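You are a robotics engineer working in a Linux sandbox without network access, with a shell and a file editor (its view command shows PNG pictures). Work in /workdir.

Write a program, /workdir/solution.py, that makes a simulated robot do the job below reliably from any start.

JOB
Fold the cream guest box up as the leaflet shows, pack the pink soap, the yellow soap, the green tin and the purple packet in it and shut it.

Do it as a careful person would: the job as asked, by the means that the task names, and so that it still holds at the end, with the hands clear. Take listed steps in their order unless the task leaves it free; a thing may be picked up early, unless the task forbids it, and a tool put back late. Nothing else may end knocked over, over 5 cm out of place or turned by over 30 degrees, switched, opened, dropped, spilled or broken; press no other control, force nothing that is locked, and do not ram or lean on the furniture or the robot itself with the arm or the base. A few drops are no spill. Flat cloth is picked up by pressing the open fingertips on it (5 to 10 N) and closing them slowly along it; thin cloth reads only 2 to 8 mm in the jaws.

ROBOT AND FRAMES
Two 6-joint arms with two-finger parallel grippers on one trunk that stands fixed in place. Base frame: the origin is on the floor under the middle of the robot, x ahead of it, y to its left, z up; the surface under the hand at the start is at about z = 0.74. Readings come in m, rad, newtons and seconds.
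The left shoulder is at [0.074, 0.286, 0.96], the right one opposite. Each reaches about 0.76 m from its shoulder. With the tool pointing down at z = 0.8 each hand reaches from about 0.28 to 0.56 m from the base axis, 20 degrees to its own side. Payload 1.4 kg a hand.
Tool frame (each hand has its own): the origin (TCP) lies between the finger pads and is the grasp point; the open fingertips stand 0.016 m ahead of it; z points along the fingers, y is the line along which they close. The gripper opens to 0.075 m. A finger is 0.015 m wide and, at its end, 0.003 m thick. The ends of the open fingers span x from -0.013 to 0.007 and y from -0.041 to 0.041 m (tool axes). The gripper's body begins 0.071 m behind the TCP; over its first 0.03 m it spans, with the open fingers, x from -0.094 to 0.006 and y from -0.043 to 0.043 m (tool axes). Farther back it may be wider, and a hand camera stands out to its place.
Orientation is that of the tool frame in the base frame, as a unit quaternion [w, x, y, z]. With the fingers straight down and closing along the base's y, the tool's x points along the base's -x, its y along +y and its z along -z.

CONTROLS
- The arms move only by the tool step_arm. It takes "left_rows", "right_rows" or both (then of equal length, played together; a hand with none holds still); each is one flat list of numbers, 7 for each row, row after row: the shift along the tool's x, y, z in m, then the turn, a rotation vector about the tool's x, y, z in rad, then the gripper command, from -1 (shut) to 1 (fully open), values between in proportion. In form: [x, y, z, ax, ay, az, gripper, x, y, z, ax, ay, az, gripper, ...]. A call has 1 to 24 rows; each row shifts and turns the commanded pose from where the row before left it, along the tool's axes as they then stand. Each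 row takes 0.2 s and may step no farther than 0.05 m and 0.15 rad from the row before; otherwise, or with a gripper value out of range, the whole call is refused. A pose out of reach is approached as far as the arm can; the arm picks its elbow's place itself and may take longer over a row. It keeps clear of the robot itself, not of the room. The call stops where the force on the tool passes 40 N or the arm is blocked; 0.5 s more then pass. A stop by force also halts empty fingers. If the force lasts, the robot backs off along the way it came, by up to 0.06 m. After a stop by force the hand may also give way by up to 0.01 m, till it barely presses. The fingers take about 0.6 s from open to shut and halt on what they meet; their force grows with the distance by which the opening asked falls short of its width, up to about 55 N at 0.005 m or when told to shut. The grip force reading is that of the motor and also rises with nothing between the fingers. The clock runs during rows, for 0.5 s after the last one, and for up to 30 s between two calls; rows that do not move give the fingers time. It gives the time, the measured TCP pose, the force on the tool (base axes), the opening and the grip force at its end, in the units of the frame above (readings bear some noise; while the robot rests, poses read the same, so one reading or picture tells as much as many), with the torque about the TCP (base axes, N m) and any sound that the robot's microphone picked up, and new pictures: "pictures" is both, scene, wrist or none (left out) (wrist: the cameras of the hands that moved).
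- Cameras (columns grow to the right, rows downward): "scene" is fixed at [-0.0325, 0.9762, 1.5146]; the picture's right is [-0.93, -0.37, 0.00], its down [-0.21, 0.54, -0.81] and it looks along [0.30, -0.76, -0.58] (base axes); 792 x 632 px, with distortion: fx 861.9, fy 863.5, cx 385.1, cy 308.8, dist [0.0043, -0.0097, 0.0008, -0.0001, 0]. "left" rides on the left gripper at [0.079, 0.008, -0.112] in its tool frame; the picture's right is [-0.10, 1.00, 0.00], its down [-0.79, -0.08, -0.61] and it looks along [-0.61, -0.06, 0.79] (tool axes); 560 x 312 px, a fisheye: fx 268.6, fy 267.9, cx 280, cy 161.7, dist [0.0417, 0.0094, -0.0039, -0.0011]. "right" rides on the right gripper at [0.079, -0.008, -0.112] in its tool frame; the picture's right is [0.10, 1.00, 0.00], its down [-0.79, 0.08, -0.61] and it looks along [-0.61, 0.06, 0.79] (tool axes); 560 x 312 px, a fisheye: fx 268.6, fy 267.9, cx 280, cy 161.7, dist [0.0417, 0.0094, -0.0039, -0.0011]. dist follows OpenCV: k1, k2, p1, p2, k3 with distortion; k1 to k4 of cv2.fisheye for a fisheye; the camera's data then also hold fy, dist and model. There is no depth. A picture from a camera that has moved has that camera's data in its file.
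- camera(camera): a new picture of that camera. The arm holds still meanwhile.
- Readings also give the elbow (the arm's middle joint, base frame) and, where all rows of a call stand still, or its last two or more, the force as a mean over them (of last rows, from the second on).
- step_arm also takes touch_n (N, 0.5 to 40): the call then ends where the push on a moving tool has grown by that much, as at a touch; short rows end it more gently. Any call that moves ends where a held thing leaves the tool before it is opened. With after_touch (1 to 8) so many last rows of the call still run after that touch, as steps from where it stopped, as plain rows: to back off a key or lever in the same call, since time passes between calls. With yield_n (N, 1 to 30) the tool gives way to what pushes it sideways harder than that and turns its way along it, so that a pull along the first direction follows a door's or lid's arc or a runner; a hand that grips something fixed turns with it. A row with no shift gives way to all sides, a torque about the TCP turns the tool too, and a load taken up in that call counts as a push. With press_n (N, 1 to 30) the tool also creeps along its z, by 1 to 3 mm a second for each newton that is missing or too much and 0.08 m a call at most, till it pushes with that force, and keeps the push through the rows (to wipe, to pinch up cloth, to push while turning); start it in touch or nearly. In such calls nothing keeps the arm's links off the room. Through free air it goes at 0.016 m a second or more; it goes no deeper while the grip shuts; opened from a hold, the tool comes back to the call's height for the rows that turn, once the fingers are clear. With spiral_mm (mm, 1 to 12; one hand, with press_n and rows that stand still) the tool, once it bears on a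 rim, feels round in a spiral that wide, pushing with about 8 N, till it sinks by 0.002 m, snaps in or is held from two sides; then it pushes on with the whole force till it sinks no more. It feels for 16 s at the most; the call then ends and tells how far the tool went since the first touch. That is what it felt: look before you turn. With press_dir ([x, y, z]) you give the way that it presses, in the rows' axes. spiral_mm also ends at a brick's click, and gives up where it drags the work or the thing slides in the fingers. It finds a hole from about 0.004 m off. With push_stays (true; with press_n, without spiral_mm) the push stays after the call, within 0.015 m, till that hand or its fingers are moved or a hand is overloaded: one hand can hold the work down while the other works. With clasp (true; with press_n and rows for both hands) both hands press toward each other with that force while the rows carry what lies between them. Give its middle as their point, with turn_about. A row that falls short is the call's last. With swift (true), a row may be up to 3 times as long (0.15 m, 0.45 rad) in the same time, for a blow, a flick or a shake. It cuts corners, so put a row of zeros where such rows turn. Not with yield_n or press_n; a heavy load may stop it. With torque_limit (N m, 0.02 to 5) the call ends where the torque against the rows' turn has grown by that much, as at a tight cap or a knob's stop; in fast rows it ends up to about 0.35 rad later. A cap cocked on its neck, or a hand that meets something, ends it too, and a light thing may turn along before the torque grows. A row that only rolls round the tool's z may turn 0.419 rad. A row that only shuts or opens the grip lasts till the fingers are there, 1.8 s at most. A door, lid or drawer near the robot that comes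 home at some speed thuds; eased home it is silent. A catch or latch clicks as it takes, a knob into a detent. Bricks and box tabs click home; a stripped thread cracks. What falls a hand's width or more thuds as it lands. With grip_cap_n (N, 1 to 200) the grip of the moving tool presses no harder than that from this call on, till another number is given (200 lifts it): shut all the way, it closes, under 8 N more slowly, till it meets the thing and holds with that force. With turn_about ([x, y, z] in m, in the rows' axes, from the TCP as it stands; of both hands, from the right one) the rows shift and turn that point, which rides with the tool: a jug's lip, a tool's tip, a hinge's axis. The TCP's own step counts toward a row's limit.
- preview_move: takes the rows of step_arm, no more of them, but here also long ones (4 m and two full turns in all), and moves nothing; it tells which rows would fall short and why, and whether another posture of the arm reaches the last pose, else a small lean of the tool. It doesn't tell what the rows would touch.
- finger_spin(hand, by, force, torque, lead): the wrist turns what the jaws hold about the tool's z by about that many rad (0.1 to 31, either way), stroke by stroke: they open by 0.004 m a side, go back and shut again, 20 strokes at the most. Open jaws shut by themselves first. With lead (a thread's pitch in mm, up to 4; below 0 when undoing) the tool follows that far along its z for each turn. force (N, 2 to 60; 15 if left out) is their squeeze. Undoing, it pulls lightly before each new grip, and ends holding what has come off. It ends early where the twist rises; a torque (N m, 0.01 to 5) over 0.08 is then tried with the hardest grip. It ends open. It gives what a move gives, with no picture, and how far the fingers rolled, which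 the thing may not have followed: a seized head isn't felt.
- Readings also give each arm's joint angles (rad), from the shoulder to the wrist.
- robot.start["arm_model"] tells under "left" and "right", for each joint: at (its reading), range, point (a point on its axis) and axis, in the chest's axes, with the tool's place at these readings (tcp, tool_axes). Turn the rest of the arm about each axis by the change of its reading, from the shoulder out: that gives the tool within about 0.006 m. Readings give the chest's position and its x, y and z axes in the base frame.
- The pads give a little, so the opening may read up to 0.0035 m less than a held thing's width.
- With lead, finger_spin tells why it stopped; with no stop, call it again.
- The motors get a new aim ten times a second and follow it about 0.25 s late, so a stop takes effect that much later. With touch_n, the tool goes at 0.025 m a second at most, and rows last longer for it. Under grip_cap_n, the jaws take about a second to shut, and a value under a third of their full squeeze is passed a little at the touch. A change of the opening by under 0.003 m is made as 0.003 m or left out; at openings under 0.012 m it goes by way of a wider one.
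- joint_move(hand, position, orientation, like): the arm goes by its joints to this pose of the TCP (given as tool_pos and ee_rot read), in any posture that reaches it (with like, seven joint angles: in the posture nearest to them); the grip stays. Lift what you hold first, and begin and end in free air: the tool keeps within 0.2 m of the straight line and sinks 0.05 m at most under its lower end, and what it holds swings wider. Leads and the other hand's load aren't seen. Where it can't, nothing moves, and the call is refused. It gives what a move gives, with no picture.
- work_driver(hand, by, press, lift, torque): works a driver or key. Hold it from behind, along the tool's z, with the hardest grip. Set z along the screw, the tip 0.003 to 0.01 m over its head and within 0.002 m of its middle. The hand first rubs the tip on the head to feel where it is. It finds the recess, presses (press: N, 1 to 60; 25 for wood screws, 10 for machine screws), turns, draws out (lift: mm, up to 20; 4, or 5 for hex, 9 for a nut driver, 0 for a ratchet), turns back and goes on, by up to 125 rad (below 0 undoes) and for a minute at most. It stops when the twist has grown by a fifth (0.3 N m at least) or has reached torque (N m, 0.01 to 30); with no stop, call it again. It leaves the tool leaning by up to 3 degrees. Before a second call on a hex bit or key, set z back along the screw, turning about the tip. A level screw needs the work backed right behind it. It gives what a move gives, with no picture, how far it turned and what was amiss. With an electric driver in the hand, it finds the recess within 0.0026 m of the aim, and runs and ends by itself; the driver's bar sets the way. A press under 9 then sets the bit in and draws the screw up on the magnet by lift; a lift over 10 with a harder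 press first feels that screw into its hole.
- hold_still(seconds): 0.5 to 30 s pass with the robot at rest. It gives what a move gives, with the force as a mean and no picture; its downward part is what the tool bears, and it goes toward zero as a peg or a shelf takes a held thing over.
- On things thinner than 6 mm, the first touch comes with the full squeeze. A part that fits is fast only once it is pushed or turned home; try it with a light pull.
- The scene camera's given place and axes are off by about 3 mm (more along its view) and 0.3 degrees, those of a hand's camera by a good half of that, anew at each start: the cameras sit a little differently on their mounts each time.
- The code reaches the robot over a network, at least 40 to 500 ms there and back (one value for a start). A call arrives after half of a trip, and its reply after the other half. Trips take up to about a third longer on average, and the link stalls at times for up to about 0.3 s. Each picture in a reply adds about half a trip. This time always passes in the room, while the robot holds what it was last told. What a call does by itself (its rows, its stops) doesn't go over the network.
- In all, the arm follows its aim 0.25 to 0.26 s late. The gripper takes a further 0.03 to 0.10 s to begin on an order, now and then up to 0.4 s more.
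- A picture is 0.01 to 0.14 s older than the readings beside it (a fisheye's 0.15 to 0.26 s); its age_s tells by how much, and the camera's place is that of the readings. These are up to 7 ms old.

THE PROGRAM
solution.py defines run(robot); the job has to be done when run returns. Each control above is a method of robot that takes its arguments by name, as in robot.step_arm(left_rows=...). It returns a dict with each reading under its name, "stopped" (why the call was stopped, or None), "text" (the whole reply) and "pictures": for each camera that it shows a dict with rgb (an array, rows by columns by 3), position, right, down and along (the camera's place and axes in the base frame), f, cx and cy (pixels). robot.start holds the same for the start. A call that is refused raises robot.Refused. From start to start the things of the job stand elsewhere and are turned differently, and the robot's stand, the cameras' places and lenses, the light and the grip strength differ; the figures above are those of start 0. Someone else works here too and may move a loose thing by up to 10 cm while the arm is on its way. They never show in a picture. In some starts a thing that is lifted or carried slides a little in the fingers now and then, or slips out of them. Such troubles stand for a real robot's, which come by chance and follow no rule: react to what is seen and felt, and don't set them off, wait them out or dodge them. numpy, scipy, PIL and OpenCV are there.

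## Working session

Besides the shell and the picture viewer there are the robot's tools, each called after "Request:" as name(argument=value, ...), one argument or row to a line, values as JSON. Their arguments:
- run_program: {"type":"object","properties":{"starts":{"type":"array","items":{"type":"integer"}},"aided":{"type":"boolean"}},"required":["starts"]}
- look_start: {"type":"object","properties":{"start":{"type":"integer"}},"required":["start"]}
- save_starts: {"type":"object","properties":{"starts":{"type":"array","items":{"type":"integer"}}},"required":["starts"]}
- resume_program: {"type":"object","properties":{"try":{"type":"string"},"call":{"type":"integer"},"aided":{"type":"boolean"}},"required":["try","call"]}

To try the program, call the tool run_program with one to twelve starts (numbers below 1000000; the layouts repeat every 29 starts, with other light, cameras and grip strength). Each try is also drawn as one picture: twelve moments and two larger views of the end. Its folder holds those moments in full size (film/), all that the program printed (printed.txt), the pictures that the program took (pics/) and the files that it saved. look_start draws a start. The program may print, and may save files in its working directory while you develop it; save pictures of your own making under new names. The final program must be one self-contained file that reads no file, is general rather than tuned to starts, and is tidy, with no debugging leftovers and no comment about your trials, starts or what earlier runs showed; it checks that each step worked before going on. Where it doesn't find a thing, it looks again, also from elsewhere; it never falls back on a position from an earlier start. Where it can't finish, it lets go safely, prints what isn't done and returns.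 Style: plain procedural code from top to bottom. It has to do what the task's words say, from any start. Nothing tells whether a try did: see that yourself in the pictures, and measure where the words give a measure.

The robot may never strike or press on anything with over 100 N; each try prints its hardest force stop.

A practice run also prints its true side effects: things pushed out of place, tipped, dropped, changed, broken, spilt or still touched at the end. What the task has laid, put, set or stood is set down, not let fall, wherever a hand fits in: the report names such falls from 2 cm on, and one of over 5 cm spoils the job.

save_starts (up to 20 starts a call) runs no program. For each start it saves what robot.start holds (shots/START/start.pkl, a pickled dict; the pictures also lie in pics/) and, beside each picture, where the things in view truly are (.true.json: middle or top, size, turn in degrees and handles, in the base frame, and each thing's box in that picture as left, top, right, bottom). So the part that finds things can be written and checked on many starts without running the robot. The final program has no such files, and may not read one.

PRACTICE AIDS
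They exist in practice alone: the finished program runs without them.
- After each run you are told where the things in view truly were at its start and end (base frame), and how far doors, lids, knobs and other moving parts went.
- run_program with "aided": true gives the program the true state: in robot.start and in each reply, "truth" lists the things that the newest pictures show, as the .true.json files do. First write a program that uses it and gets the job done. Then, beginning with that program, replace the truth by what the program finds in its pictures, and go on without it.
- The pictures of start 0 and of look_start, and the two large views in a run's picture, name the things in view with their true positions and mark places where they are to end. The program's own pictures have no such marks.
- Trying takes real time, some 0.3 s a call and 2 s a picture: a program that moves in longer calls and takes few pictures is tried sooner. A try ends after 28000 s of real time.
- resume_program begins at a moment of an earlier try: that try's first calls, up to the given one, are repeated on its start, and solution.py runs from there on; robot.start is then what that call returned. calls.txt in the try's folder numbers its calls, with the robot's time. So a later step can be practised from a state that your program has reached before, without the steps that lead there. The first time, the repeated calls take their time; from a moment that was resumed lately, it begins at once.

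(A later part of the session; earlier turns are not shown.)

```bash
cd /workdir && cat src/40_box.py src/60_flaps.py
```

```text
# ---------------------------------------------------------------------------------- the blank

CARD = 2.7
HALF = CARD / 2
SIDE = {-1: 'left', 1: 'right'}


def panel_table():
    """Each panel's parent and its outline on the flat blank, which begins and ends on its hinge."""
    def both_halves(corners):
        return corners + [(-x, y) for x, y in corners[::-1]]

    panels = {'front wall': ('base', both_halves([(88, -66.5), (88, -105.6)])),
              'wall top': ('front wall', both_halves([(84.5, -105.6), (84.5, -112.4)])),
              'inner wall': ('wall top', both_halves([(84.5, -112.4), (81, -151), (65.5, -151), (64, -154),
                                                      (32, -154), (30.5, -151)])),
              'back wall': ('base', both_halves([(88, 66.5), (88, 105.6)])),
              'lid': ('back wall', both_halves([(82.1, 105.6), (82.1, 228.7)])),
              'lid flap': ('lid', both_halves([(76.8, 228.7), (66.5, 259)]))}
    for sign, side in SIDE.items():
        for name, parent, corners in (
                ('side', 'base', [(86.5, -64.5), (126, -64.5), (126, 64.5), (86.5, 64.5)]),
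                ('front ear', side + ' side', [(89.5, -63), (89.5, -115), (114, -115), (124, -96), (124, -63)]),
                ('back ear', side + ' side', [(89.5, 63), (89.5, 109), (114.5, 109), (124, 90), (124, 63)]),
                ('lid wing', 'lid', [(82.1, 111.6), (94, 116), (102, 124), (113.3, 144), (113.3, 210.5),
                                     (82.1, 222.5)])):
            panels[f'{side} {name}'] = parent, [(sign * x, y) for x, y in corners]
    table = {}
    for name, (parent, corners) in panels.items():
        outline = np.array([(x, y, HALF) for x, y in corners])
        if np.cross(outline[-1] - outline[0], outline.mean(0) - outline[0])[2] > 0:
            outline = outline[::-1]
        axis = unit(outline[0] - outline[-1])
        table[name] = dict(parent=parent, outline=outline, axis=axis, outward=np.cross([0, 0, 1], axis))
    return table


PANELS = panel_table()
NUMBER = {name: number for number, name in enumerate(['base', *PANELS])}
BASE = np.array([(-86.5, -66.5, HALF), (86.5, -66.5, HALF), (86.5, 66.5, HALF), (-86.5, 66.5, HALF)])
OUTLINES = [BASE] + [panel['outline'] for panel in PANELS.values()]
CHART_ORIGIN = np.array([140, 170])


def chart_of_panels():
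    """Which panel (-1: none) lies at each mm of the flat blank."""
    chart = np.full((440, 280), -1, np.int32)
    for number, outline in enumerate(OUTLINES):
        cv2.fillPoly(chart, [(outline[:, :2] + CHART_ORIGIN).round().astype(np.int32)], number)
    return chart


CHART = chart_of_panels()


def panel_at(points):
    x, y = np.moveaxis(np.clip(points[..., :2] + CHART_ORIGIN + 0.5, 0, [279, 439]).astype(int), -1, 0)
    return CHART[y, x]


def edge_samples():
    """Points along all cut edges and hinges of the flat blank."""
    rows = []
    for name, panel in PANELS.items():
        outline = panel['outline']
        children = [NUMBER[child] for child in PANELS if PANELS[child]['parent'] == name]
        for i, end in enumerate(outline):
            length, tangent = np.linalg.norm(end - outline[i - 1]), unit(end - outline[i - 1])
            outward = np.cross(tangent, [0, 0, 1])
            for s in np.linspace(4, length - 4, int(length / 4 - 0.5) * (length > 9)):
                point = end - s * tangent
                neighbour = panel_at(point + 3.5 * outward)
                if neighbour not in children:
                    rows.append((point, tangent, outward, NUMBER[name], NUMBER[panel['parent']], i == 0, neighbour))
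    names = 'point', 'tangent', 'outward', 'panel', 'parent', 'hinge', 'neighbour'
    return SimpleNamespace(**{name: np.array(column) for name, column in zip(names, zip(*rows))})


SAMPLES = edge_samples()
RIM = SAMPLES.neighbour < 0


def panel_frames(pose, folds):
    """The rotation and shift that take each panel from the flat blank to its place on the table."""
    turns, shifts = [rot_z(pose[2])], [np.array([pose[0], pose[1], 0])]
    for name, panel in PANELS.items():
        parent, pivot = NUMBER[panel['parent']], panel['outline'][0]
        turns.append(turns[parent] @ rotation(panel['axis'] * np.radians(folds[name])))
        shifts.append(shifts[parent] + (turns[parent] - turns[-1]) @ pivot)
    return np.array(turns), np.array(shifts)


def box_edges(view, pose, folds):
    """Points on the lines that the box shows from a camera, their tangents, and which of them face it.

    A cut edge shows the line of its nearer face and, where the cut is in sight, that of the farther
    one as well. A hinge shows as a line where it forms the outline.
    """
    turns, shifts = panel_frames(pose, folds)
    own = turns[SAMPLES.panel]
    points, tangents, outward = (np.einsum('nij,nj->ni', own, v)
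                                 for v in (SAMPLES.point, SAMPLES.tangent, SAMPLES.outward))
    points += shifts[SAMPLES.panel]
    sight = unit(view['p'] - points)
    nearer = own[:, :, 2] * np.sign((own[:, :, 2] * sight).sum(1, keepdims=True))
    sideways = unit(np.cross(tangents, sight))
    sideways *= np.sign((sideways * outward).sum(1, keepdims=True))
    in_outline = (np.einsum('nij,nj->ni', turns[SAMPLES.parent], SAMPLES.outward) * sideways).sum(1) < 0
    in_slit = ~RIM & ((turns[SAMPLES.neighbour][:, :, 2] * own[:, :, 2]).sum(1) > 0.997)
    first = points + HALF * np.where(SAMPLES.hinge[:, None], sideways, nearer)
    facing = np.r_[np.where(SAMPLES.hinge, in_outline, ~in_slit),
                   ~SAMPLES.hinge & ~in_slit & ((outward * sight).sum(1) > 0.1)]
    return np.vstack([first, points - HALF * nearer]), np.vstack([tangents, tangents]), facing


def behind_card(view, pose, folds, points, wanted):
    """Which of the points of box_edges other wanted panels hide."""
    turns, shifts = panel_frames(pose, folds)
    local = (points - shifts[:, None]) @ turns
    sight = unit(view['p'] - points) @ turns
    distance = (HALF - local[..., 2]) / (sight[..., 2] + 1e-9)
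    numbers = np.arange(len(turns))[:, None]
    hit = (panel_at(local + distance[..., None] * sight) == numbers) & (distance > 0)
    return (hit & (numbers != np.tile(SAMPLES.panel, 2)))[wanted].any(0)


def hangs_on(name, others):
    return name in others or name in PANELS and hangs_on(PANELS[name]['parent'], others)


def edges_in_sight(view, pose, folds, without=()):
    points, tangents, facing = box_edges(view, pose, folds)
    wanted = np.array([not hangs_on(name, without) for name in NUMBER])
    hidden = behind_card(view, pose, folds, points, wanted)
    chosen = np.flatnonzero(wanted[np.tile(SAMPLES.panel, 2)] & facing & ~hidden)
    return points[chosen], tangents[chosen], chosen


# ---------------------------------------------------------------------------------- seeing the box

def search_pose(views, pose, folds, without, reach, step, yaw_reach):
    """The pose on a grid round pose at which the box's edges meet those of the pictures best."""
    views = [widened(view, max(2, round(step * (1.5 if view['fisheye'] else 1)))) for view in views]
    offsets = np.arange(-reach, reach + 0.1, step)
    shifts = np.array([(x, y, 0) for x in offsets for y in offsets])
    stride = 2 + step // 3
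    best, best_reward = pose, -np.inf
    for yaw in np.arange(-yaw_reach, yaw_reach + 0.1, step / 2):
        reward = -(np.linalg.norm(shifts, axis=1) / reach + abs(yaw) / yaw_reach)
        for view in views:
            points, tangents, _ = edges_in_sight(view, pose + [0, 0, yaw], folds, without)
            reward += stride * edge_reward(view, points[::stride] + shifts[:, None], tangents[::stride])
        if reward.max() > best_reward:
            best, best_reward = pose + shifts[reward.argmax()] + [0, 0, yaw], reward.max()
    return best


def aligned(view, pose, folds, without):
    """The view shifted by a few pixels, so that it agrees with the leading camera about the box."""
    pixels, _, layer, share = edge_pixels(view, *edges_in_sight(view, pose, folds, without)[:2])
    shifts = np.array(list(np.ndindex(17, 17))) - 8
    reward = view['reward'][(layer, *pixel_index(view, pixels + shifts[:, None]))] @ share
    return dict(view, centre=view['centre'] + shifts[np.argmax(reward - 0.5 * np.linalg.norm(shifts, axis=1))])


def any_fold(name, low, high):
    """The states to choose from for one fold."""
    return [{name: float(angle)} for angle in range(low, high + 1, 2)]


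def search_states(views, pose, folds, states, without):
    """The state that explains most edges which no other panel explains, and its lead over all unlike it."""
    moving = np.array([hangs_on(name, states[0]) for name in NUMBER])[np.tile(SAMPLES.panel, 2)]
    rewards = np.zeros(len(states))
    for view in views:
        points, tangents, _ = edges_in_sight(view, pose, folds, [*without, *states[0]])
        strokes = project(view, points[:, None] + tangents[:, None] * [[-2], [2]]).round().astype(np.int32)
        taken = cv2.polylines(np.zeros(view['hidden'].shape, np.uint8), list(strokes), False, 1, 5) > 0
        for number, state in enumerate(states):
            points, tangents, chosen = edges_in_sight(view, pose, {**folds, **state}, without)
            pixels, _, layer, share = edge_pixels(view, points, tangents)
            index = pixel_index(view, pixels)
            reward = view['reward'][(layer, *index)]
            rewards[number] += np.where(moving[chosen] & taken[index], np.minimum(reward, 0), reward) @ share
    angles = np.cumsum([list(state.values()) for state in states], 1)
    unlike = abs(angles - angles[rewards.argmax()]).max(1) > 14
    return states[rewards.argmax()], rewards.max() - rewards[unlike].max(initial=-np.inf)


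def refine_box(views, pose, folds, spreads, reaches, without=()):
    """Fit the pose and the folds named in spreads; also tell how many edge points are in sight and found."""
    def unpack(x):
        slips = x[3 + len(spreads):].reshape(-1, 2)
        return (x[:3], {**folds, **dict(zip(spreads, x[3:]))},
                [dict(view, centre=view['centre'] + slip) for view, slip in zip(views, slips)])

    def misfit(x):
        x_pose, x_folds, x_views = unpack(x)
        return np.concatenate([((project(view, box_edges(view, x_pose, x_folds)[0][chosen]) - pixels) * normals).sum(1)
                               for view, (chosen, pixels, normals) in zip(x_views, matches)])

    x = expected = np.r_[pose, [folds[name] for name in spreads], np.zeros(2 * len(views))]
    spread = np.r_[10, 10, 5, list(spreads.values()), 0.15, 0.15, np.ones(2 * len(views) - 2)]
    for reach in reaches:
        now_pose, now_folds, now_views = unpack(x)
        matches, clear, share = [], [], []
        for view in now_views:
            points, tangents, chosen = edges_in_sight(view, now_pose, now_folds, without)
            pixels, normals, clearness = nearest_edges(view, points, tangents, reach)
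            matches.append((chosen, pixels, normals))
            clear = np.r_[clear, clearness]
            share = np.r_[share, edge_pixels(view, points, tangents)[3]]
        x = robust_fit(misfit, 2 * clear, x, expected, spread, 0.4 * reach)
    found = share @ ((abs(misfit(x)) < 1.3) & (clear > 0.12 * share))
    return (*unpack(x)[:2], share.sum(), found)


def fit_box(views, choices, reach, step, yaw_reach, as_expected=False):
    """Find the box near where it was; choices holds a list of states for each part that may have moved."""
    folds, lead = dict(box.folds), np.inf
    loose = waiting = [name for states in choices for name in states[0]]
    unsure = [] if as_expected else loose
    pose = search_pose(views, box.pose, folds, unsure, reach, step, yaw_reach)
    if step > 3:
        pose = search_pose(views, pose, folds, unsure, 12, 2, 5)
    pose = refine_box(views, pose, folds, {}, (4, 2.5), unsure)[0]
    views = [widened(views[0], 2)] + [aligned(widened(view, 2), pose, folds, unsure) for view in views[1:]]
    for states in choices:
        waiting = waiting[len(states[0]):]
        state, margin = search_states(views, pose, folds, states, waiting)
        folds, lead = {**folds, **state}, min(lead, margin)
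    spreads = {name: 6 if name in loose else 2 for name in PANELS if name in loose or folds[name] != 0}
    pose, fitted, in_sight, found = refine_box(views, pose, folds, spreads, (3, 2, 2))
    folds.update({name: fitted[name] for name in loose})
    return SimpleNamespace(pose=pose, folds=folds, found=found, share=found / (in_sight + 1), lead=lead)


def lid_total():
    return box.folds['back wall'] + box.folds['lid']


def look(hand, *choices, earlier=()):
    """Update the box's pose and folds from all cameras, led by that of this hand; in doubt look from higher up."""
    earlier = list(earlier)
    for height, heading in ((150, -25), (200, 20), (None, None)):
        views = [take_view(camera) for camera in (hand, 'scene', OTHER[hand])] + earlier
        fit = fit_box(views, choices, 24, 3, 12, as_expected=lid_total() > 140)     # the lid then hides the rest
        if fit.share < 0.55:
            fit = max(fit, fit_box(views, choices, 160, 8, 90), key=lambda fit: fit.found)
        if fit.found > 60 and fit.share > 0.45 and (fit.lead > 2.5 or not height):
            box.pose, box.folds = fit.pose, fit.folds
            return
        if height:
            earlier.append(views[0])
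            height = max(height, aimed_tip(hand)[0][2])
            rise(hand, height)
            y = box.pose[1] + (60 if hand == 'left' else -170)
            travel_over(hand, (min(box.pose[0] - 20, 380), y, height), attitude(heading, 12, 180))
    raise RuntimeError('the box cannot be made out')


def go_to_viewpoint(hand, p, R):
    arms[hand].finger = 0
    rise(hand, min(p[2], 75))
    travel(hand, p, R, 75)


def look_from(hand, p, R, *choices):
    go_to_viewpoint(hand, p, R)
    look(hand, *choices)


# ---------------------------------------------------------------------------------- creasing flaps

# Folded card springs back by about two fifths, so a fold that has to stay upright is first bent far
# beyond. Each stage: fold, share of the free lean (inward below 0), opening, force, its dip.
SIDE_STAGES = [(136, -1, 10, 8.5, 50), (137, -0.4, 18, 8.5, 54), (138, 1, 24, 9, 60), (138, 1, 24, 9, 60),
               (141, 1, 24, 11, 68), (145, 1, 24, 14, 72)]


def flap_of(name, hinge, outward, heading, length):
    """A panel whose hinge lies on the table, and the heading with which the left hand works on it."""
    direction = np.r_[cos_sin(outward), 0]
    return SimpleNamespace(name=name, hinge=np.r_[hinge, 0], outward=outward, direction=direction, heading=heading,
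                           length=length, outer_finger=np.sign(attitude(heading)[:, 1] @ direction))


def side_flap(sign, heading=-90):
    return flap_of(SIDE[sign] + ' side', (86.5 * sign, 0), 90 - 90 * sign, heading, 39.3)


FRONT_FLAP = flap_of('wall top', (-15, -105.6), -90, 0, 45.4)
LID_FLAP = flap_of('lid flap', (0, 228.7), 90, 0, 30.3)


def beside(flap, outward, height=CARD):
    return flap.hinge + outward * flap.direction + [0, 0, height]


def on_flap(flap, fold, radius, off=0):
    """A point of the folded flap, or off its outer face."""
    return beside(flap, *(radius * cos_sin(fold) + off * cos_sin(fold - 90) + [0, HALF]))


def leaning(flap, lean):
    return attitude(flap.heading, lean, flap.outward)


def free_lean(flap, p, wanted, pose):
    """As much of the wanted lean, outward or (below 0) inward, as the left arm can make at p."""
    if can_hold('left', p, leaning(flap, wanted), pose):
        return wanted
    lean = 0
    for share in (1 / 2, 1 / 4, 1 / 8, 1 / 16):
        if can_hold('left', p, leaning(flap, lean + share * wanted), pose):
            lean += share * wanted
    return lean


def look_at_flap(flap, low, high, viewpoint=0):
    """See how far a flap is folded, from one of two places."""
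    look_from('left', beside(flap, (15, -20)[viewpoint % 2], 95), leaning(flap, 0), any_fold(flap.name, low, high))


def pin(hand, p, R, force):
    """Hold the box down with the shut fingers."""
    arms[hand].finger = 0
    rise(hand, 70)
    travel(hand, np.add(p, [0, 0, 65]), R, 0)
    move(hand, to(np.add(p, [0, 0, 10])), speed=25)
    move(hand, to(p), to(push=(0, 0, -3)), to(push=(0, 0, -force)), speed=5)
    arms[hand].pinning = p, R, force


def unpin(hand):
    """Fingertips that have dug into the card may cling to it: work them free, and see that the box stays."""
    def edges_in_place():
        in_sight, found = refine_box([take_view(hand)], box.pose, box.folds, {}, (5, 3, 2))[2:]
        return found / (in_sight + 1)

    arms[hand].pinning = None
    before, height = edges_in_place(), aimed_tip(hand)[0][2]
    move(hand, to(gap=14, push=(0, 0, -3)), WAIT, WAIT, WAIT)
    rise(hand, height + 14)
    for _ in range(3):
        move(hand, to(gap=0), WAIT, WAIT, to(gap=16), WAIT, WAIT)
        rise(hand, height + 34)
        if edges_in_place() > 0.6 * before:
            break
    rise(hand, height + 67)


def pinch_up(flap):
    """Lift a flat flap a little: press one fingertip behind its hinge, squeeze its edge with the other, roll."""
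    def level(gap, roll=0):
        return leaning(flap, np.degrees(2.3 / gap) + roll)

    def pressing(force):
        return -1.2 * flap.direction - [0, 0, force]

    arms['left'].finger = -flap.outer_finger
    gap, spot = flap.length + 4.5, beside(flap, -4.5)
    roll = free_lean(flap, spot, -34, box.pose)
    travel('left', beside(flap, -9.5, 62), level(gap + 10), gap + 10)
    move('left', to(beside(flap, -9.5, 11)), speed=25)
    move('left', to(beside(flap, -9.5)), to(push=(0, 0, -4)), WAIT, to(beside(flap, -6.5), level(gap + 4), gap + 4),
         to(spot, level(gap), gap, pressing(4)), WAIT, WAIT, to(push=pressing(26)), WAIT, speed=4)
    move('left', to(gap=gap - 4), WAIT, WAIT)
    move('left', to(R=level(gap, roll - 3), push=pressing(24)), turn=4)
    move('left', to(R=level(gap, roll + 17)))
    move('left', to(gap=gap + 8), WAIT, to(push=NO_PUSH), to(beside(flap, -4.5, 30)))


def felt_weight(hand):
    """The upward force on a hand."""
    return job.reading[hand + '_wrist_force'][2]


def feel_table(hand, spot):
    """Lower a fingertip onto the table; tell at what height it meets it."""
    for height in np.arange(1.5, -7, -2):
        move(hand, to(np.r_[spot[:2], height]), WAIT, speed=4)
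        if felt_weight(hand) > 3.5:
            break
    return measured_tip(hand)[2] + 0.12 * max(0, felt_weight(hand))


def scoop(hand, flap, fold, lean, R, berth=8):
    """Slip the outer finger under a flap's raised edge and grip its faces; tell how far from the hinge."""
    def under(clear, height):
        return beside(flap, edge[0] + (height - edge[1]) * np.tan(np.radians(lean)) + clear, table + height)

    def shut(lifted):
        outward, height = flap.length * cos_sin(lifted) - bite * cos_sin(90 - lean)
        return to(beside(flap, outward, table + HALF + height), gap=0)

    arms[hand].finger = flap.outer_finger
    edge = flap.length * cos_sin(fold) + HALF * cos_sin(fold - 90) + [0, HALF]
    bite = np.clip((edge[1] - 1) / cos_sin(lean)[0], 4, 14)
    low, table = max(1, edge[1] - bite * cos_sin(lean)[0]), 0
    touching = 3 + max(8, bite / np.tan(np.radians(max(32, fold + lean))))
    travel(hand, under(berth, edge[1] + 30), R, berth + max(18, touching + 6))
    move(hand, to(under(berth, low + 8)), speed=20)
    if low < 6 and from_box(under(berth + 2, 0), box.pose)[0] > room.near_edge:
        table = feel_table(hand, under(berth + 2, 0))
    for height in low + np.array([1.5, 3, 4.5]):
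        move(hand, to(under(berth, height)), WAIT, speed=5)
        lag = np.clip(table + height - measured_tip(hand)[2], -4, 2)
        move(hand, to(under(-3, height) + [0, 0, lag]), WAIT, speed=5)
        if felt_weight(hand) < 6:
            break
    lag = np.clip(table + low - measured_tip(hand)[2], -5, 0)
    move(hand, to(aimed_tip(hand)[0] - lag * R[:, 2]), WAIT)
    move(hand, to(gap=touching), WAIT, shut((2 * fold + 90 - lean) / 3), WAIT, shut(90 - lean), WAIT, WAIT)
    check_grip(hand, flap.name)
    return flap.length - bite


def check_grip(hand, name):
    if not 0.6 < read_gap(hand) < 9:
        raise InterruptedError(f'the {name} is not between the fingers')


def turn_up(flap, berth):
    """Take a slightly raised flap by its faces and turn it past upright."""
    def held(fold, force=0):
        return to(on_flap(flap, fold, radius), leaning(flap, 90 - fold), 0, (0, 0, -force))

    arms['left'].finger = flap.outer_finger
    lean = free_lean(flap, beside(flap, flap.length + 14, 25), 36, box.pose)
    beyond = -free_lean(flap, beside(flap, -15, 25), -20, box.pose)
    radius = scoop('left', flap, box.folds[flap.name], lean, leaning(flap, lean), berth)
    move('left', *[held(fold, fold / 150) for fold in np.linspace(90 - lean, 90 + beyond, 9)[1:]], WAIT)
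    move('left', held(90 + 0.6 * beyond), held(90 + 0.3 * beyond), held(90), to(beside(flap, 27, radius), gap=36),
         WAIT, to(beside(flap, 27, 58)))


def stand_up(flap):
    """Raise a flap, in steps, till it stays about half way up."""
    if box.folds[flap.name] > 38:
        return
    least = 12      # from this fold on, a finger gets under the edge
    most, mishaps = 0 if box.folds[flap.name] == 0 else 34, 0
    for _ in range(16):
        look_at_flap(flap, 0, most, mishaps)
        fold = box.folds[flap.name]
        if min(fold, most) > 38:
            return
        check_pin()
        if fold < least:
            carefully('left', pinch_up, flap)
            least, most = 12, 34
        elif carefully('left', turn_up, flap, (9, 12, 17)[mishaps % 3]):
            most = 72
        else:
            least, most, mishaps = min(least + 8, 28), 56, mishaps + 1
    raise RuntimeError(f'the {flap.name} did not come up')


def grip_upright(flap):
    """Grip a standing flap from above, so that it ends upright."""
    fold, radius = box.folds[flap.name], flap.length - 13
    arms['left'].finger = 0
    if fold < 65:
        lean = free_lean(flap, beside(flap, flap.length + 5, 45), 65 - fold, box.pose)
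        radius = scoop('left', flap, fold, lean, leaning(flap, lean))
        move('left', to(on_flap(flap, 90, radius), leaning(flap, 0)))
        arms['left'].finger = 0
    else:
        overhang = flap.length * cos_sin(fold)[0]
        travel('left', beside(flap, overhang / 2, 62), leaning(flap, 0), abs(overhang) + 26)
        move('left', WAIT, to(beside(flap, overhang / 2, radius)), to(on_flap(flap, 90, radius), gap=8), WAIT,
             to(gap=0), WAIT, WAIT, WAIT, speed=12)
    check_grip('left', flap.name)


def overbend(flap, stages, seconds):
    """Roll a standing flap inward in the grip, press it on down with the outer finger and let the crease set."""
    def stage(fold, share, gap, force, dip):
        along, down = force * cos_sin(dip)
        return to(on_flap(flap, fold, radius, HALF), leaning(flap, share * (inward if share < 0 else outward)), gap,
                  -along * flap.direction - [0, 0, down])

    grip_upright(flap)
    radius = min(flap.length - 7.5, measured_tip('left')[2] - HALF)
    arms['left'].finger = flap.outer_finger
    inward = -free_lean(flap, beside(flap, -15, 22), -35, box.pose)
    outward = free_lean(flap, beside(flap, -25, 15), 16, box.pose)
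    move('left', *[stage(90 + s * inward, -s, 0, 3, 35 + s * inward) for s in np.linspace(0, 1, 4)], WAIT)
    move('left', stage(90 + inward, -1, 0, 6.5, inward + 4), *[stage(*row) for row in stages[:-2]])
    if np.linalg.norm(measured_tip('left') - flap.hinge) < 0.45 * radius:
        raise InterruptedError(f'the finger slipped down the {flap.name}')
    move('left', *[stage(*row) for row in stages[-2:]], WAIT)
    hold_still(seconds)
    move('left', stage(135, stages[-1][1], 24, 4, 58), stage(115, 0, 24, 1.5, 40), stage(93, 0, 24, 0, 0),
         to(beside(flap, 11, radius)), to(beside(flap, 11, 60)))


def ease_back(flap):
    """Bend a flap that stays too far in a little outward again."""
    radius = flap.length - 14
    grip_upright(flap)
    move('left', to(on_flap(flap, 76, radius), leaning(flap, free_lean(flap, beside(flap, 6, radius), 14, box.pose))),
         WAIT, WAIT, to(on_flap(flap, 88, radius), leaning(flap, 0)), to(gap=24), WAIT, to(beside(flap, 0, 60)))


def set_upright(flap, span, stages, seconds):
    """Crease a standing flap till it stays upright by itself."""
    def seen_upright(viewpoint, leeway):
        look_at_flap(flap, 10, 120 if tries else 76, viewpoint)
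        return span[0] - leeway / 2 <= box.folds[flap.name] <= span[1] + leeway

    creased = mishaps = 0
    for tries in range(8):
        if seen_upright(mishaps, tries) and seen_upright(mishaps + 1, tries + 8):
            return
        fold = box.folds[flap.name]
        check_pin()
        top, share, gap, force, dip = stages[-1]
        harder = (top + 3 * creased, share, gap, force * (1 + 0.12 * creased), dip)
        if fold > span[1]:
            mishaps += not carefully('left', ease_back, flap)
        elif fold < 30:
            stand_up(flap)
        elif carefully('left', overbend, flap, stages[:-1] + [harder], seconds):
            creased += 1
        else:
            mishaps += 1
    raise RuntimeError(f'the {flap.name} does not stay upright')
```

```bash
cd /workdir && awk '/MARK lock_front/{n++} n==2' runs/080_start187/log.txt | head -12 | cut -c1-150; cat src/65_place.py src/90_run.py
```

```text
594 MARK lock_front call 356
603 . push_fron r:-10.2,-69.2,24.7 F-0,-4,-0 g72.1/1  lfe=89 FW=85
608 . push_fron r:-10.8,-66.5,13.0 F0,-0,2 g30.0/1  LS=87 lfe=90 FW=89 WT=72 IW=73
610 . lock_fron r:-9.9,-52.0,8.3 F1,1,0 g34.3/14  lfe=88 FW=81 WT=32 IW=97
612 . lock_fron r:-8.9,-53.8,7.9 F1,2,4 g30.8/34  FW=84 WT=7 IW=123
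613 . lock_fron r:-9.0,-54.2,7.6 F0,3,3 g29.7/53  WT=-2 IW=131
613 PRINT lock_front was stopped: the double wall did not close
616 . let_go r:-28.3,-62.5,55.9 F2,1,-1 g43.5/0  LS=85 FW=52 WT=20 IW=71
619 LOOK27 378,149,2 e0.0,0.2,-1.0 534/0.60/26  FW=51(52) WT=45(20) IW=43(71)


# ---------------------------------------------------------------------------------- placing the blank

CELL = 4
CELL_X, CELL_Y = np.arange(100, 800, CELL), np.arange(-480, 600, CELL)
CELLS = np.array([[(x, y, 0) for y in CELL_Y] for x in CELL_X])
EASIEST_PLACE = np.array([370.0, 145, 0])   # where both arms reach all folds best
RIM_POINTS = SAMPLES.point[RIM][::3]


def survey_table():
    """Map the table's near edge and the outlines of all that lies or stands round the blank."""
    busy, seen = np.zeros((2, *CELLS.shape[:2]), bool)
    for hand, y in (('left', 230), ('right', -110)):
        for x, lean in ((290, 8), (370, -32)):
            travel_over(hand, (x, y, 190), attitude(0, lean, 0), 0)
            view = take_view(hand)
            index = pixel_index(view, project(view, CELLS))
            hidden = cv2.dilate(view['hidden'].astype(np.uint8), np.ones((11, 11)))[index] > 0
            covered = ~hidden & (np.linalg.norm(CELLS - view['p'], axis=-1) < 620)
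            busy |= covered & (cv2.dilate(view['edges'].max(0), np.ones((3, 3)))[index] > 0.72)
            seen |= covered
        step_aside(hand)
    card = cv2.dilate((panel_at(into_box(CELLS, box.pose)) >= 0).astype(np.uint8), np.ones((7, 7))) > 0
    _, labels, stats, _ = cv2.connectedComponentsWithStats((busy & ~card).astype(np.uint8))
    busy = (labels > 0) & (stats[labels, cv2.CC_STAT_AREA] > 25)
    strip = (CELL_Y > 0) & (CELL_Y < 420)
    line = busy[:, strip].sum(1) > 0.6 * (seen & ~card)[:, strip].sum(1) + 3
    room.near_edge = CELL_X[line & (CELL_X < box.pose[0] - 60)].max(initial=150)
    busy[CELL_X < room.near_edge + 14] = False
    room.clearance = CELL * cv2.distanceTransform((~busy).astype(np.uint8), cv2.DIST_L2, 5)
    behind = busy & (CELLS[..., 0] > box.pose[0] + 100) & (CELLS[..., 1] > 60)
    room.far_side = minimum_filter1d(np.where(behind, CELLS[..., 0], CELL_X[-1]).min(0), 17)


def crowding(pose, wanted, raised=0):
    """By how much the blank at this pose, but for a raised side, is nearer to other things than wanted."""
    cells = (from_box(RIM_POINTS[RIM_POINTS[:, 0] * raised < 114], pose) - CELLS[0, 0])[:, :2] / CELL
    short = np.maximum(wanted - map_coordinates(room.clearance, cells.T, order=1, mode='nearest'), 0)
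    return short.max() + 5 * short.mean()


def poses_between(start, goal, count):
    """Poses on the way from start to goal; the blank's middle goes straight."""
    for s in np.linspace(0, 1, count):
        yaw = start[2] + s * wrapped(goal[2] - start[2])
        origin = (1 - s) * from_box(MIDDLE, start) + s * from_box(MIDDLE, goal) - rot_z(yaw) @ MIDDLE
        yield np.r_[origin[:2], yaw]


def choose_work_place():
    def cost(pose):
        overhang = max(0, room.near_edge + 88 - pose[0])
        return np.linalg.norm(pose - EASIEST_PLACE) + 5 * (overhang + crowding(pose, 28))

    places = [EASIEST_PLACE + [x, y, 0] for x in range(-20, 46, 5) for y in range(0, 51, 5)]
    room.work_place = room.folding_place = min(places, key=cost)


def choose_first_side():
    """The side to raise first, and where the flat blank has to lie for that; it can only be shifted."""
    options = []
    for x in np.r_[box.pose[0], 330:541:15]:
        for y in np.r_[box.pose[1], 90:331:20]:
            pose = np.array([x, y, box.pose[2]])
            shift = np.linalg.norm(pose - box.pose)
            flat = [crowding(step, 14) for step in poses_between(box.pose, pose, 5)][1:]
            for sign in SIDE:
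                raised = [crowding(step, 14, sign) for step in poses_between(pose, room.work_place, 13)]
                overhang = max(0, room.near_edge + 10 - from_box((126 * sign, 0, 0), pose)[0])
                cost = (3 * max(flat + raised) + crowding(pose, 28) + overhang + 6 * (shift > 0) + 0.02 * shift
                        + 0.03 * np.linalg.norm((pose - room.work_place)[:2]))
                options += [(cost + 2 * (heading > 0), pose, side_flap(sign, heading)) for heading in (-90, 90)]
    best = np.inf, None, None
    for cost, pose, flap in sorted(options, key=lambda option: option[0]):
        if cost >= best[0]:
            break
        arms['left'].finger = -flap.outer_finger
        if can_hold('left', beside(flap, 15, 95), leaning(flap, 0), pose):
            cost += 4 * (38 + free_lean(flap, beside(flap, -4.5), -38, pose))
            arms['left'].finger = flap.outer_finger
            cost += 26 - free_lean(flap, beside(flap, flap.length + 14, 25), 26, pose)
            best = min(best, (cost, pose, flap), key=lambda option: option[0])
    if best[1] is None:
        raise RuntimeError('neither side of the blank is within reach')
    return best[1:]


def drag(hand, goal):
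    """Shift the box under the fingertips that pin it, which hold on the card better than the table does."""
    p, start = aimed_tip(hand)[0], measured_tip(hand)
    shift = np.r_[(goal - box.pose)[:2], 0] @ rot_z(box.pose[2])
    move(hand, to(push=2.5 * unit(shift) - [0, 0, 8]), to(p + shift), WAIT, speed=12)
    catch_up(hand, 5)
    box.pose = np.r_[from_box(measured_tip(hand) - start, box.pose)[:2], box.pose[2]]
    move(hand, to(p, push=(0, 0, -6)))
    unpin(hand)


def drag_blank(goal):
    spot = from_box(MIDDLE, box.pose)
    away = np.r_[(spot - arms['left'].chain['points'][0])[:2], 0]
    distance = np.linalg.norm(away)
    spot -= np.clip(distance - 480, 0, 60) * unit(away)
    bearing = np.degrees(np.arctan2(away[1], away[0])) - box.pose[2]
    lean = np.clip((distance - 380) / 5, 0, 22)
    pin('left', into_box(spot, box.pose) + [0, 0, CARD], attitude(bearing, lean, bearing + 180), 8)
    drag('left', goal)


def slide_by_side(sign, goal):
    """Carry the box toward a pose by one of its raised sides, as far as the wrist turns."""
    def reachable(heading):
        flap = side_flap(sign, heading)
        p, R = beside(flap, 0, 40), leaning(flap, 0)
        q = best_posture('left', p, R, 0, box.pose)[0]
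        for count, pose in enumerate(way):
            q, margin = posture('left', p, R, 0, q, pose)
            if margin < 0.1:
                return count
        return len(way)

    def carried(pose, lift):
        return to(into_box(from_box(p, pose), box.pose) + [0, 0, lift], rot_z(pose[2] - box.pose[2]) @ R)

    arms['left'].finger = 0
    way = list(poses_between(box.pose, goal, 5 + int(abs(wrapped(goal[2] - box.pose[2])) / 10)))
    flap = side_flap(sign, max((-90, 90), key=reachable))
    way = way[:reachable(flap.heading)]
    if not way:
        raise InterruptedError('out of reach')
    grip_upright(flap)
    p, R = aimed_tip('left')
    move('left', *[carried(pose, 7) for pose in way], WAIT, speed=20, turn=5)
    catch_up('left', 3)
    box.pose = way[-1]
    move('left', to(aimed_tip('left')[0] - [0, 0, 5]), WAIT, to(gap=56 if box.folds[flap.name] < 75 else 24),
         WAIT, WAIT, WAIT, to(beside(flap, 6, 62)))


def off_place():
    x, y, yaw = box.pose - room.work_place
    return np.linalg.norm([x, y, 2.5 * wrapped(yaw)])


def bring_to_work_place(near_enough):
    """Once a side stands, put the box (back) where both arms reach it."""
    def awkwardness(sign):
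        flap = side_flap(sign)
        handy = any(can_hold('left', beside(flap, 0, 26), attitude(heading), box.pose) for heading in (-90, 90))
        return not handy, box.folds[flap.name] < 36, from_box(flap.hinge, box.pose)[0]

    for _ in range(6):
        if off_place() < near_enough:
            return
        step_aside('right')
        raised = [sign for sign in SIDE if box.folds[SIDE[sign] + ' side'] > 20]
        sign = min(raised, key=awkwardness)
        carefully('left', slide_by_side, sign, room.work_place)
        rise('left', 95)
        look('left', any_fold(SIDE[sign] + ' side', 22, 110))
        near_enough += 4
    raise RuntimeError('the box could not be brought within reach of both arms')


def has_slid(hand):
    return off_place() > 50 or np.linalg.norm((measured_tip(hand) - arms[hand].pinning[0])[:2]) > 18


def check_pin():
    """If the box has slid while a hand held it down, put it back and pin it anew."""
    for hand in HANDS:
        details = arms[hand].pinning
        if details and has_slid(hand):
            unpin(hand)
            bring_to_work_place(25)
            pin(hand, *details)


def free_hands():
    for hand in HANDS:
        if arms[hand].pinning:
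            unpin(hand)


def hold_down(hand, p, R, force, near_enough):
    """Have the box pinned like this at the work place."""
    if not arms[hand].pinning or arms[hand].pinning[0] != p:
        free_hands()
        bring_to_work_place(near_enough)
        pin(hand, p, R, force)


def watch_box():
    """Put the right hand where it is out of the left one's way and its camera looks along the sides."""
    travel_over('right', room.work_place + [-20, -240, 110], attitude(85, 45, -95), 0)


def place_blank():
    """Find the blank, calibrate on it and shift it to where a side can be raised; return that side."""
    find_blank()
    calibrate(4)
    survey_table()
    choose_work_place()
    goal, flap = choose_first_side()
    for _ in range(3):
        if np.linalg.norm((goal - box.pose)[:2]) < 16:
            break
        carefully('left', drag_blank, goal)
        rise('left', 130)
        look('left')
        goal, flap = choose_first_side()
    calibrate(10)
    return flap


# ---------------------------------------------------------------------------------- the job

def clear_hands():
    for hand in HANDS:
        try:
            if arms[hand].pinning:
                unpin(hand)
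            elif arms[hand].push.any() or arms[hand].squeeze or aimed_tip(hand)[0][2] < 50:
                let_go(hand)
            (x, y, _), R = aimed_tip(hand)
            if can_hold(hand, (x, y, 170), R, box.pose):
                rise(hand, 170)
            step_aside(hand)
        except (InterruptedError, job.robot.Refused) as reason:
            print(f'the {hand} hand could not be taken aside: {reason}')


def attempt(stage, *details):
    """Carry out a stage of the job; if it fails, get both hands clear and take it up again."""
    for _ in range(2):
        try:
            return stage(*details)
        except (RuntimeError, InterruptedError) as reason:
            print(f'{stage.__name__} is begun again: {reason}')
            clear_hands()
    return stage(*details)


def fold_box():
    first = attempt(place_blank)
    attempt(stand_up, first)
    signs = sorted(SIDE, key=lambda sign: sign * first.hinge[0], reverse=True)
    for sign in signs:
        attempt(fold_side, sign)
    for sign in signs[::-1]:
        attempt(fold_ears, sign)
    attempt(fold_front)
    attempt(fold_back_wall)
    for sign in SIDE:
        attempt(fold_wing, sign)
    attempt(fold_lid_flap)


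def pack_things():
    attempt(draw_box_nearer)
    for name in THINGS:
        attempt(pack_thing, name)


def run(robot):
    set_up(robot)
    to_do = ['folding the box', 'packing it', 'shutting it']
    try:
        fold_box()
        to_do.pop(0)
        pack_things()
        to_do.pop(0)
        attempt(shut_lid)
        print('the box is folded, packed and shut')
    except (RuntimeError, InterruptedError, ValueError, robot.Refused) as reason:
        print(f'not done: {", ".join(to_do)} ({reason})')
    clear_hands()
```

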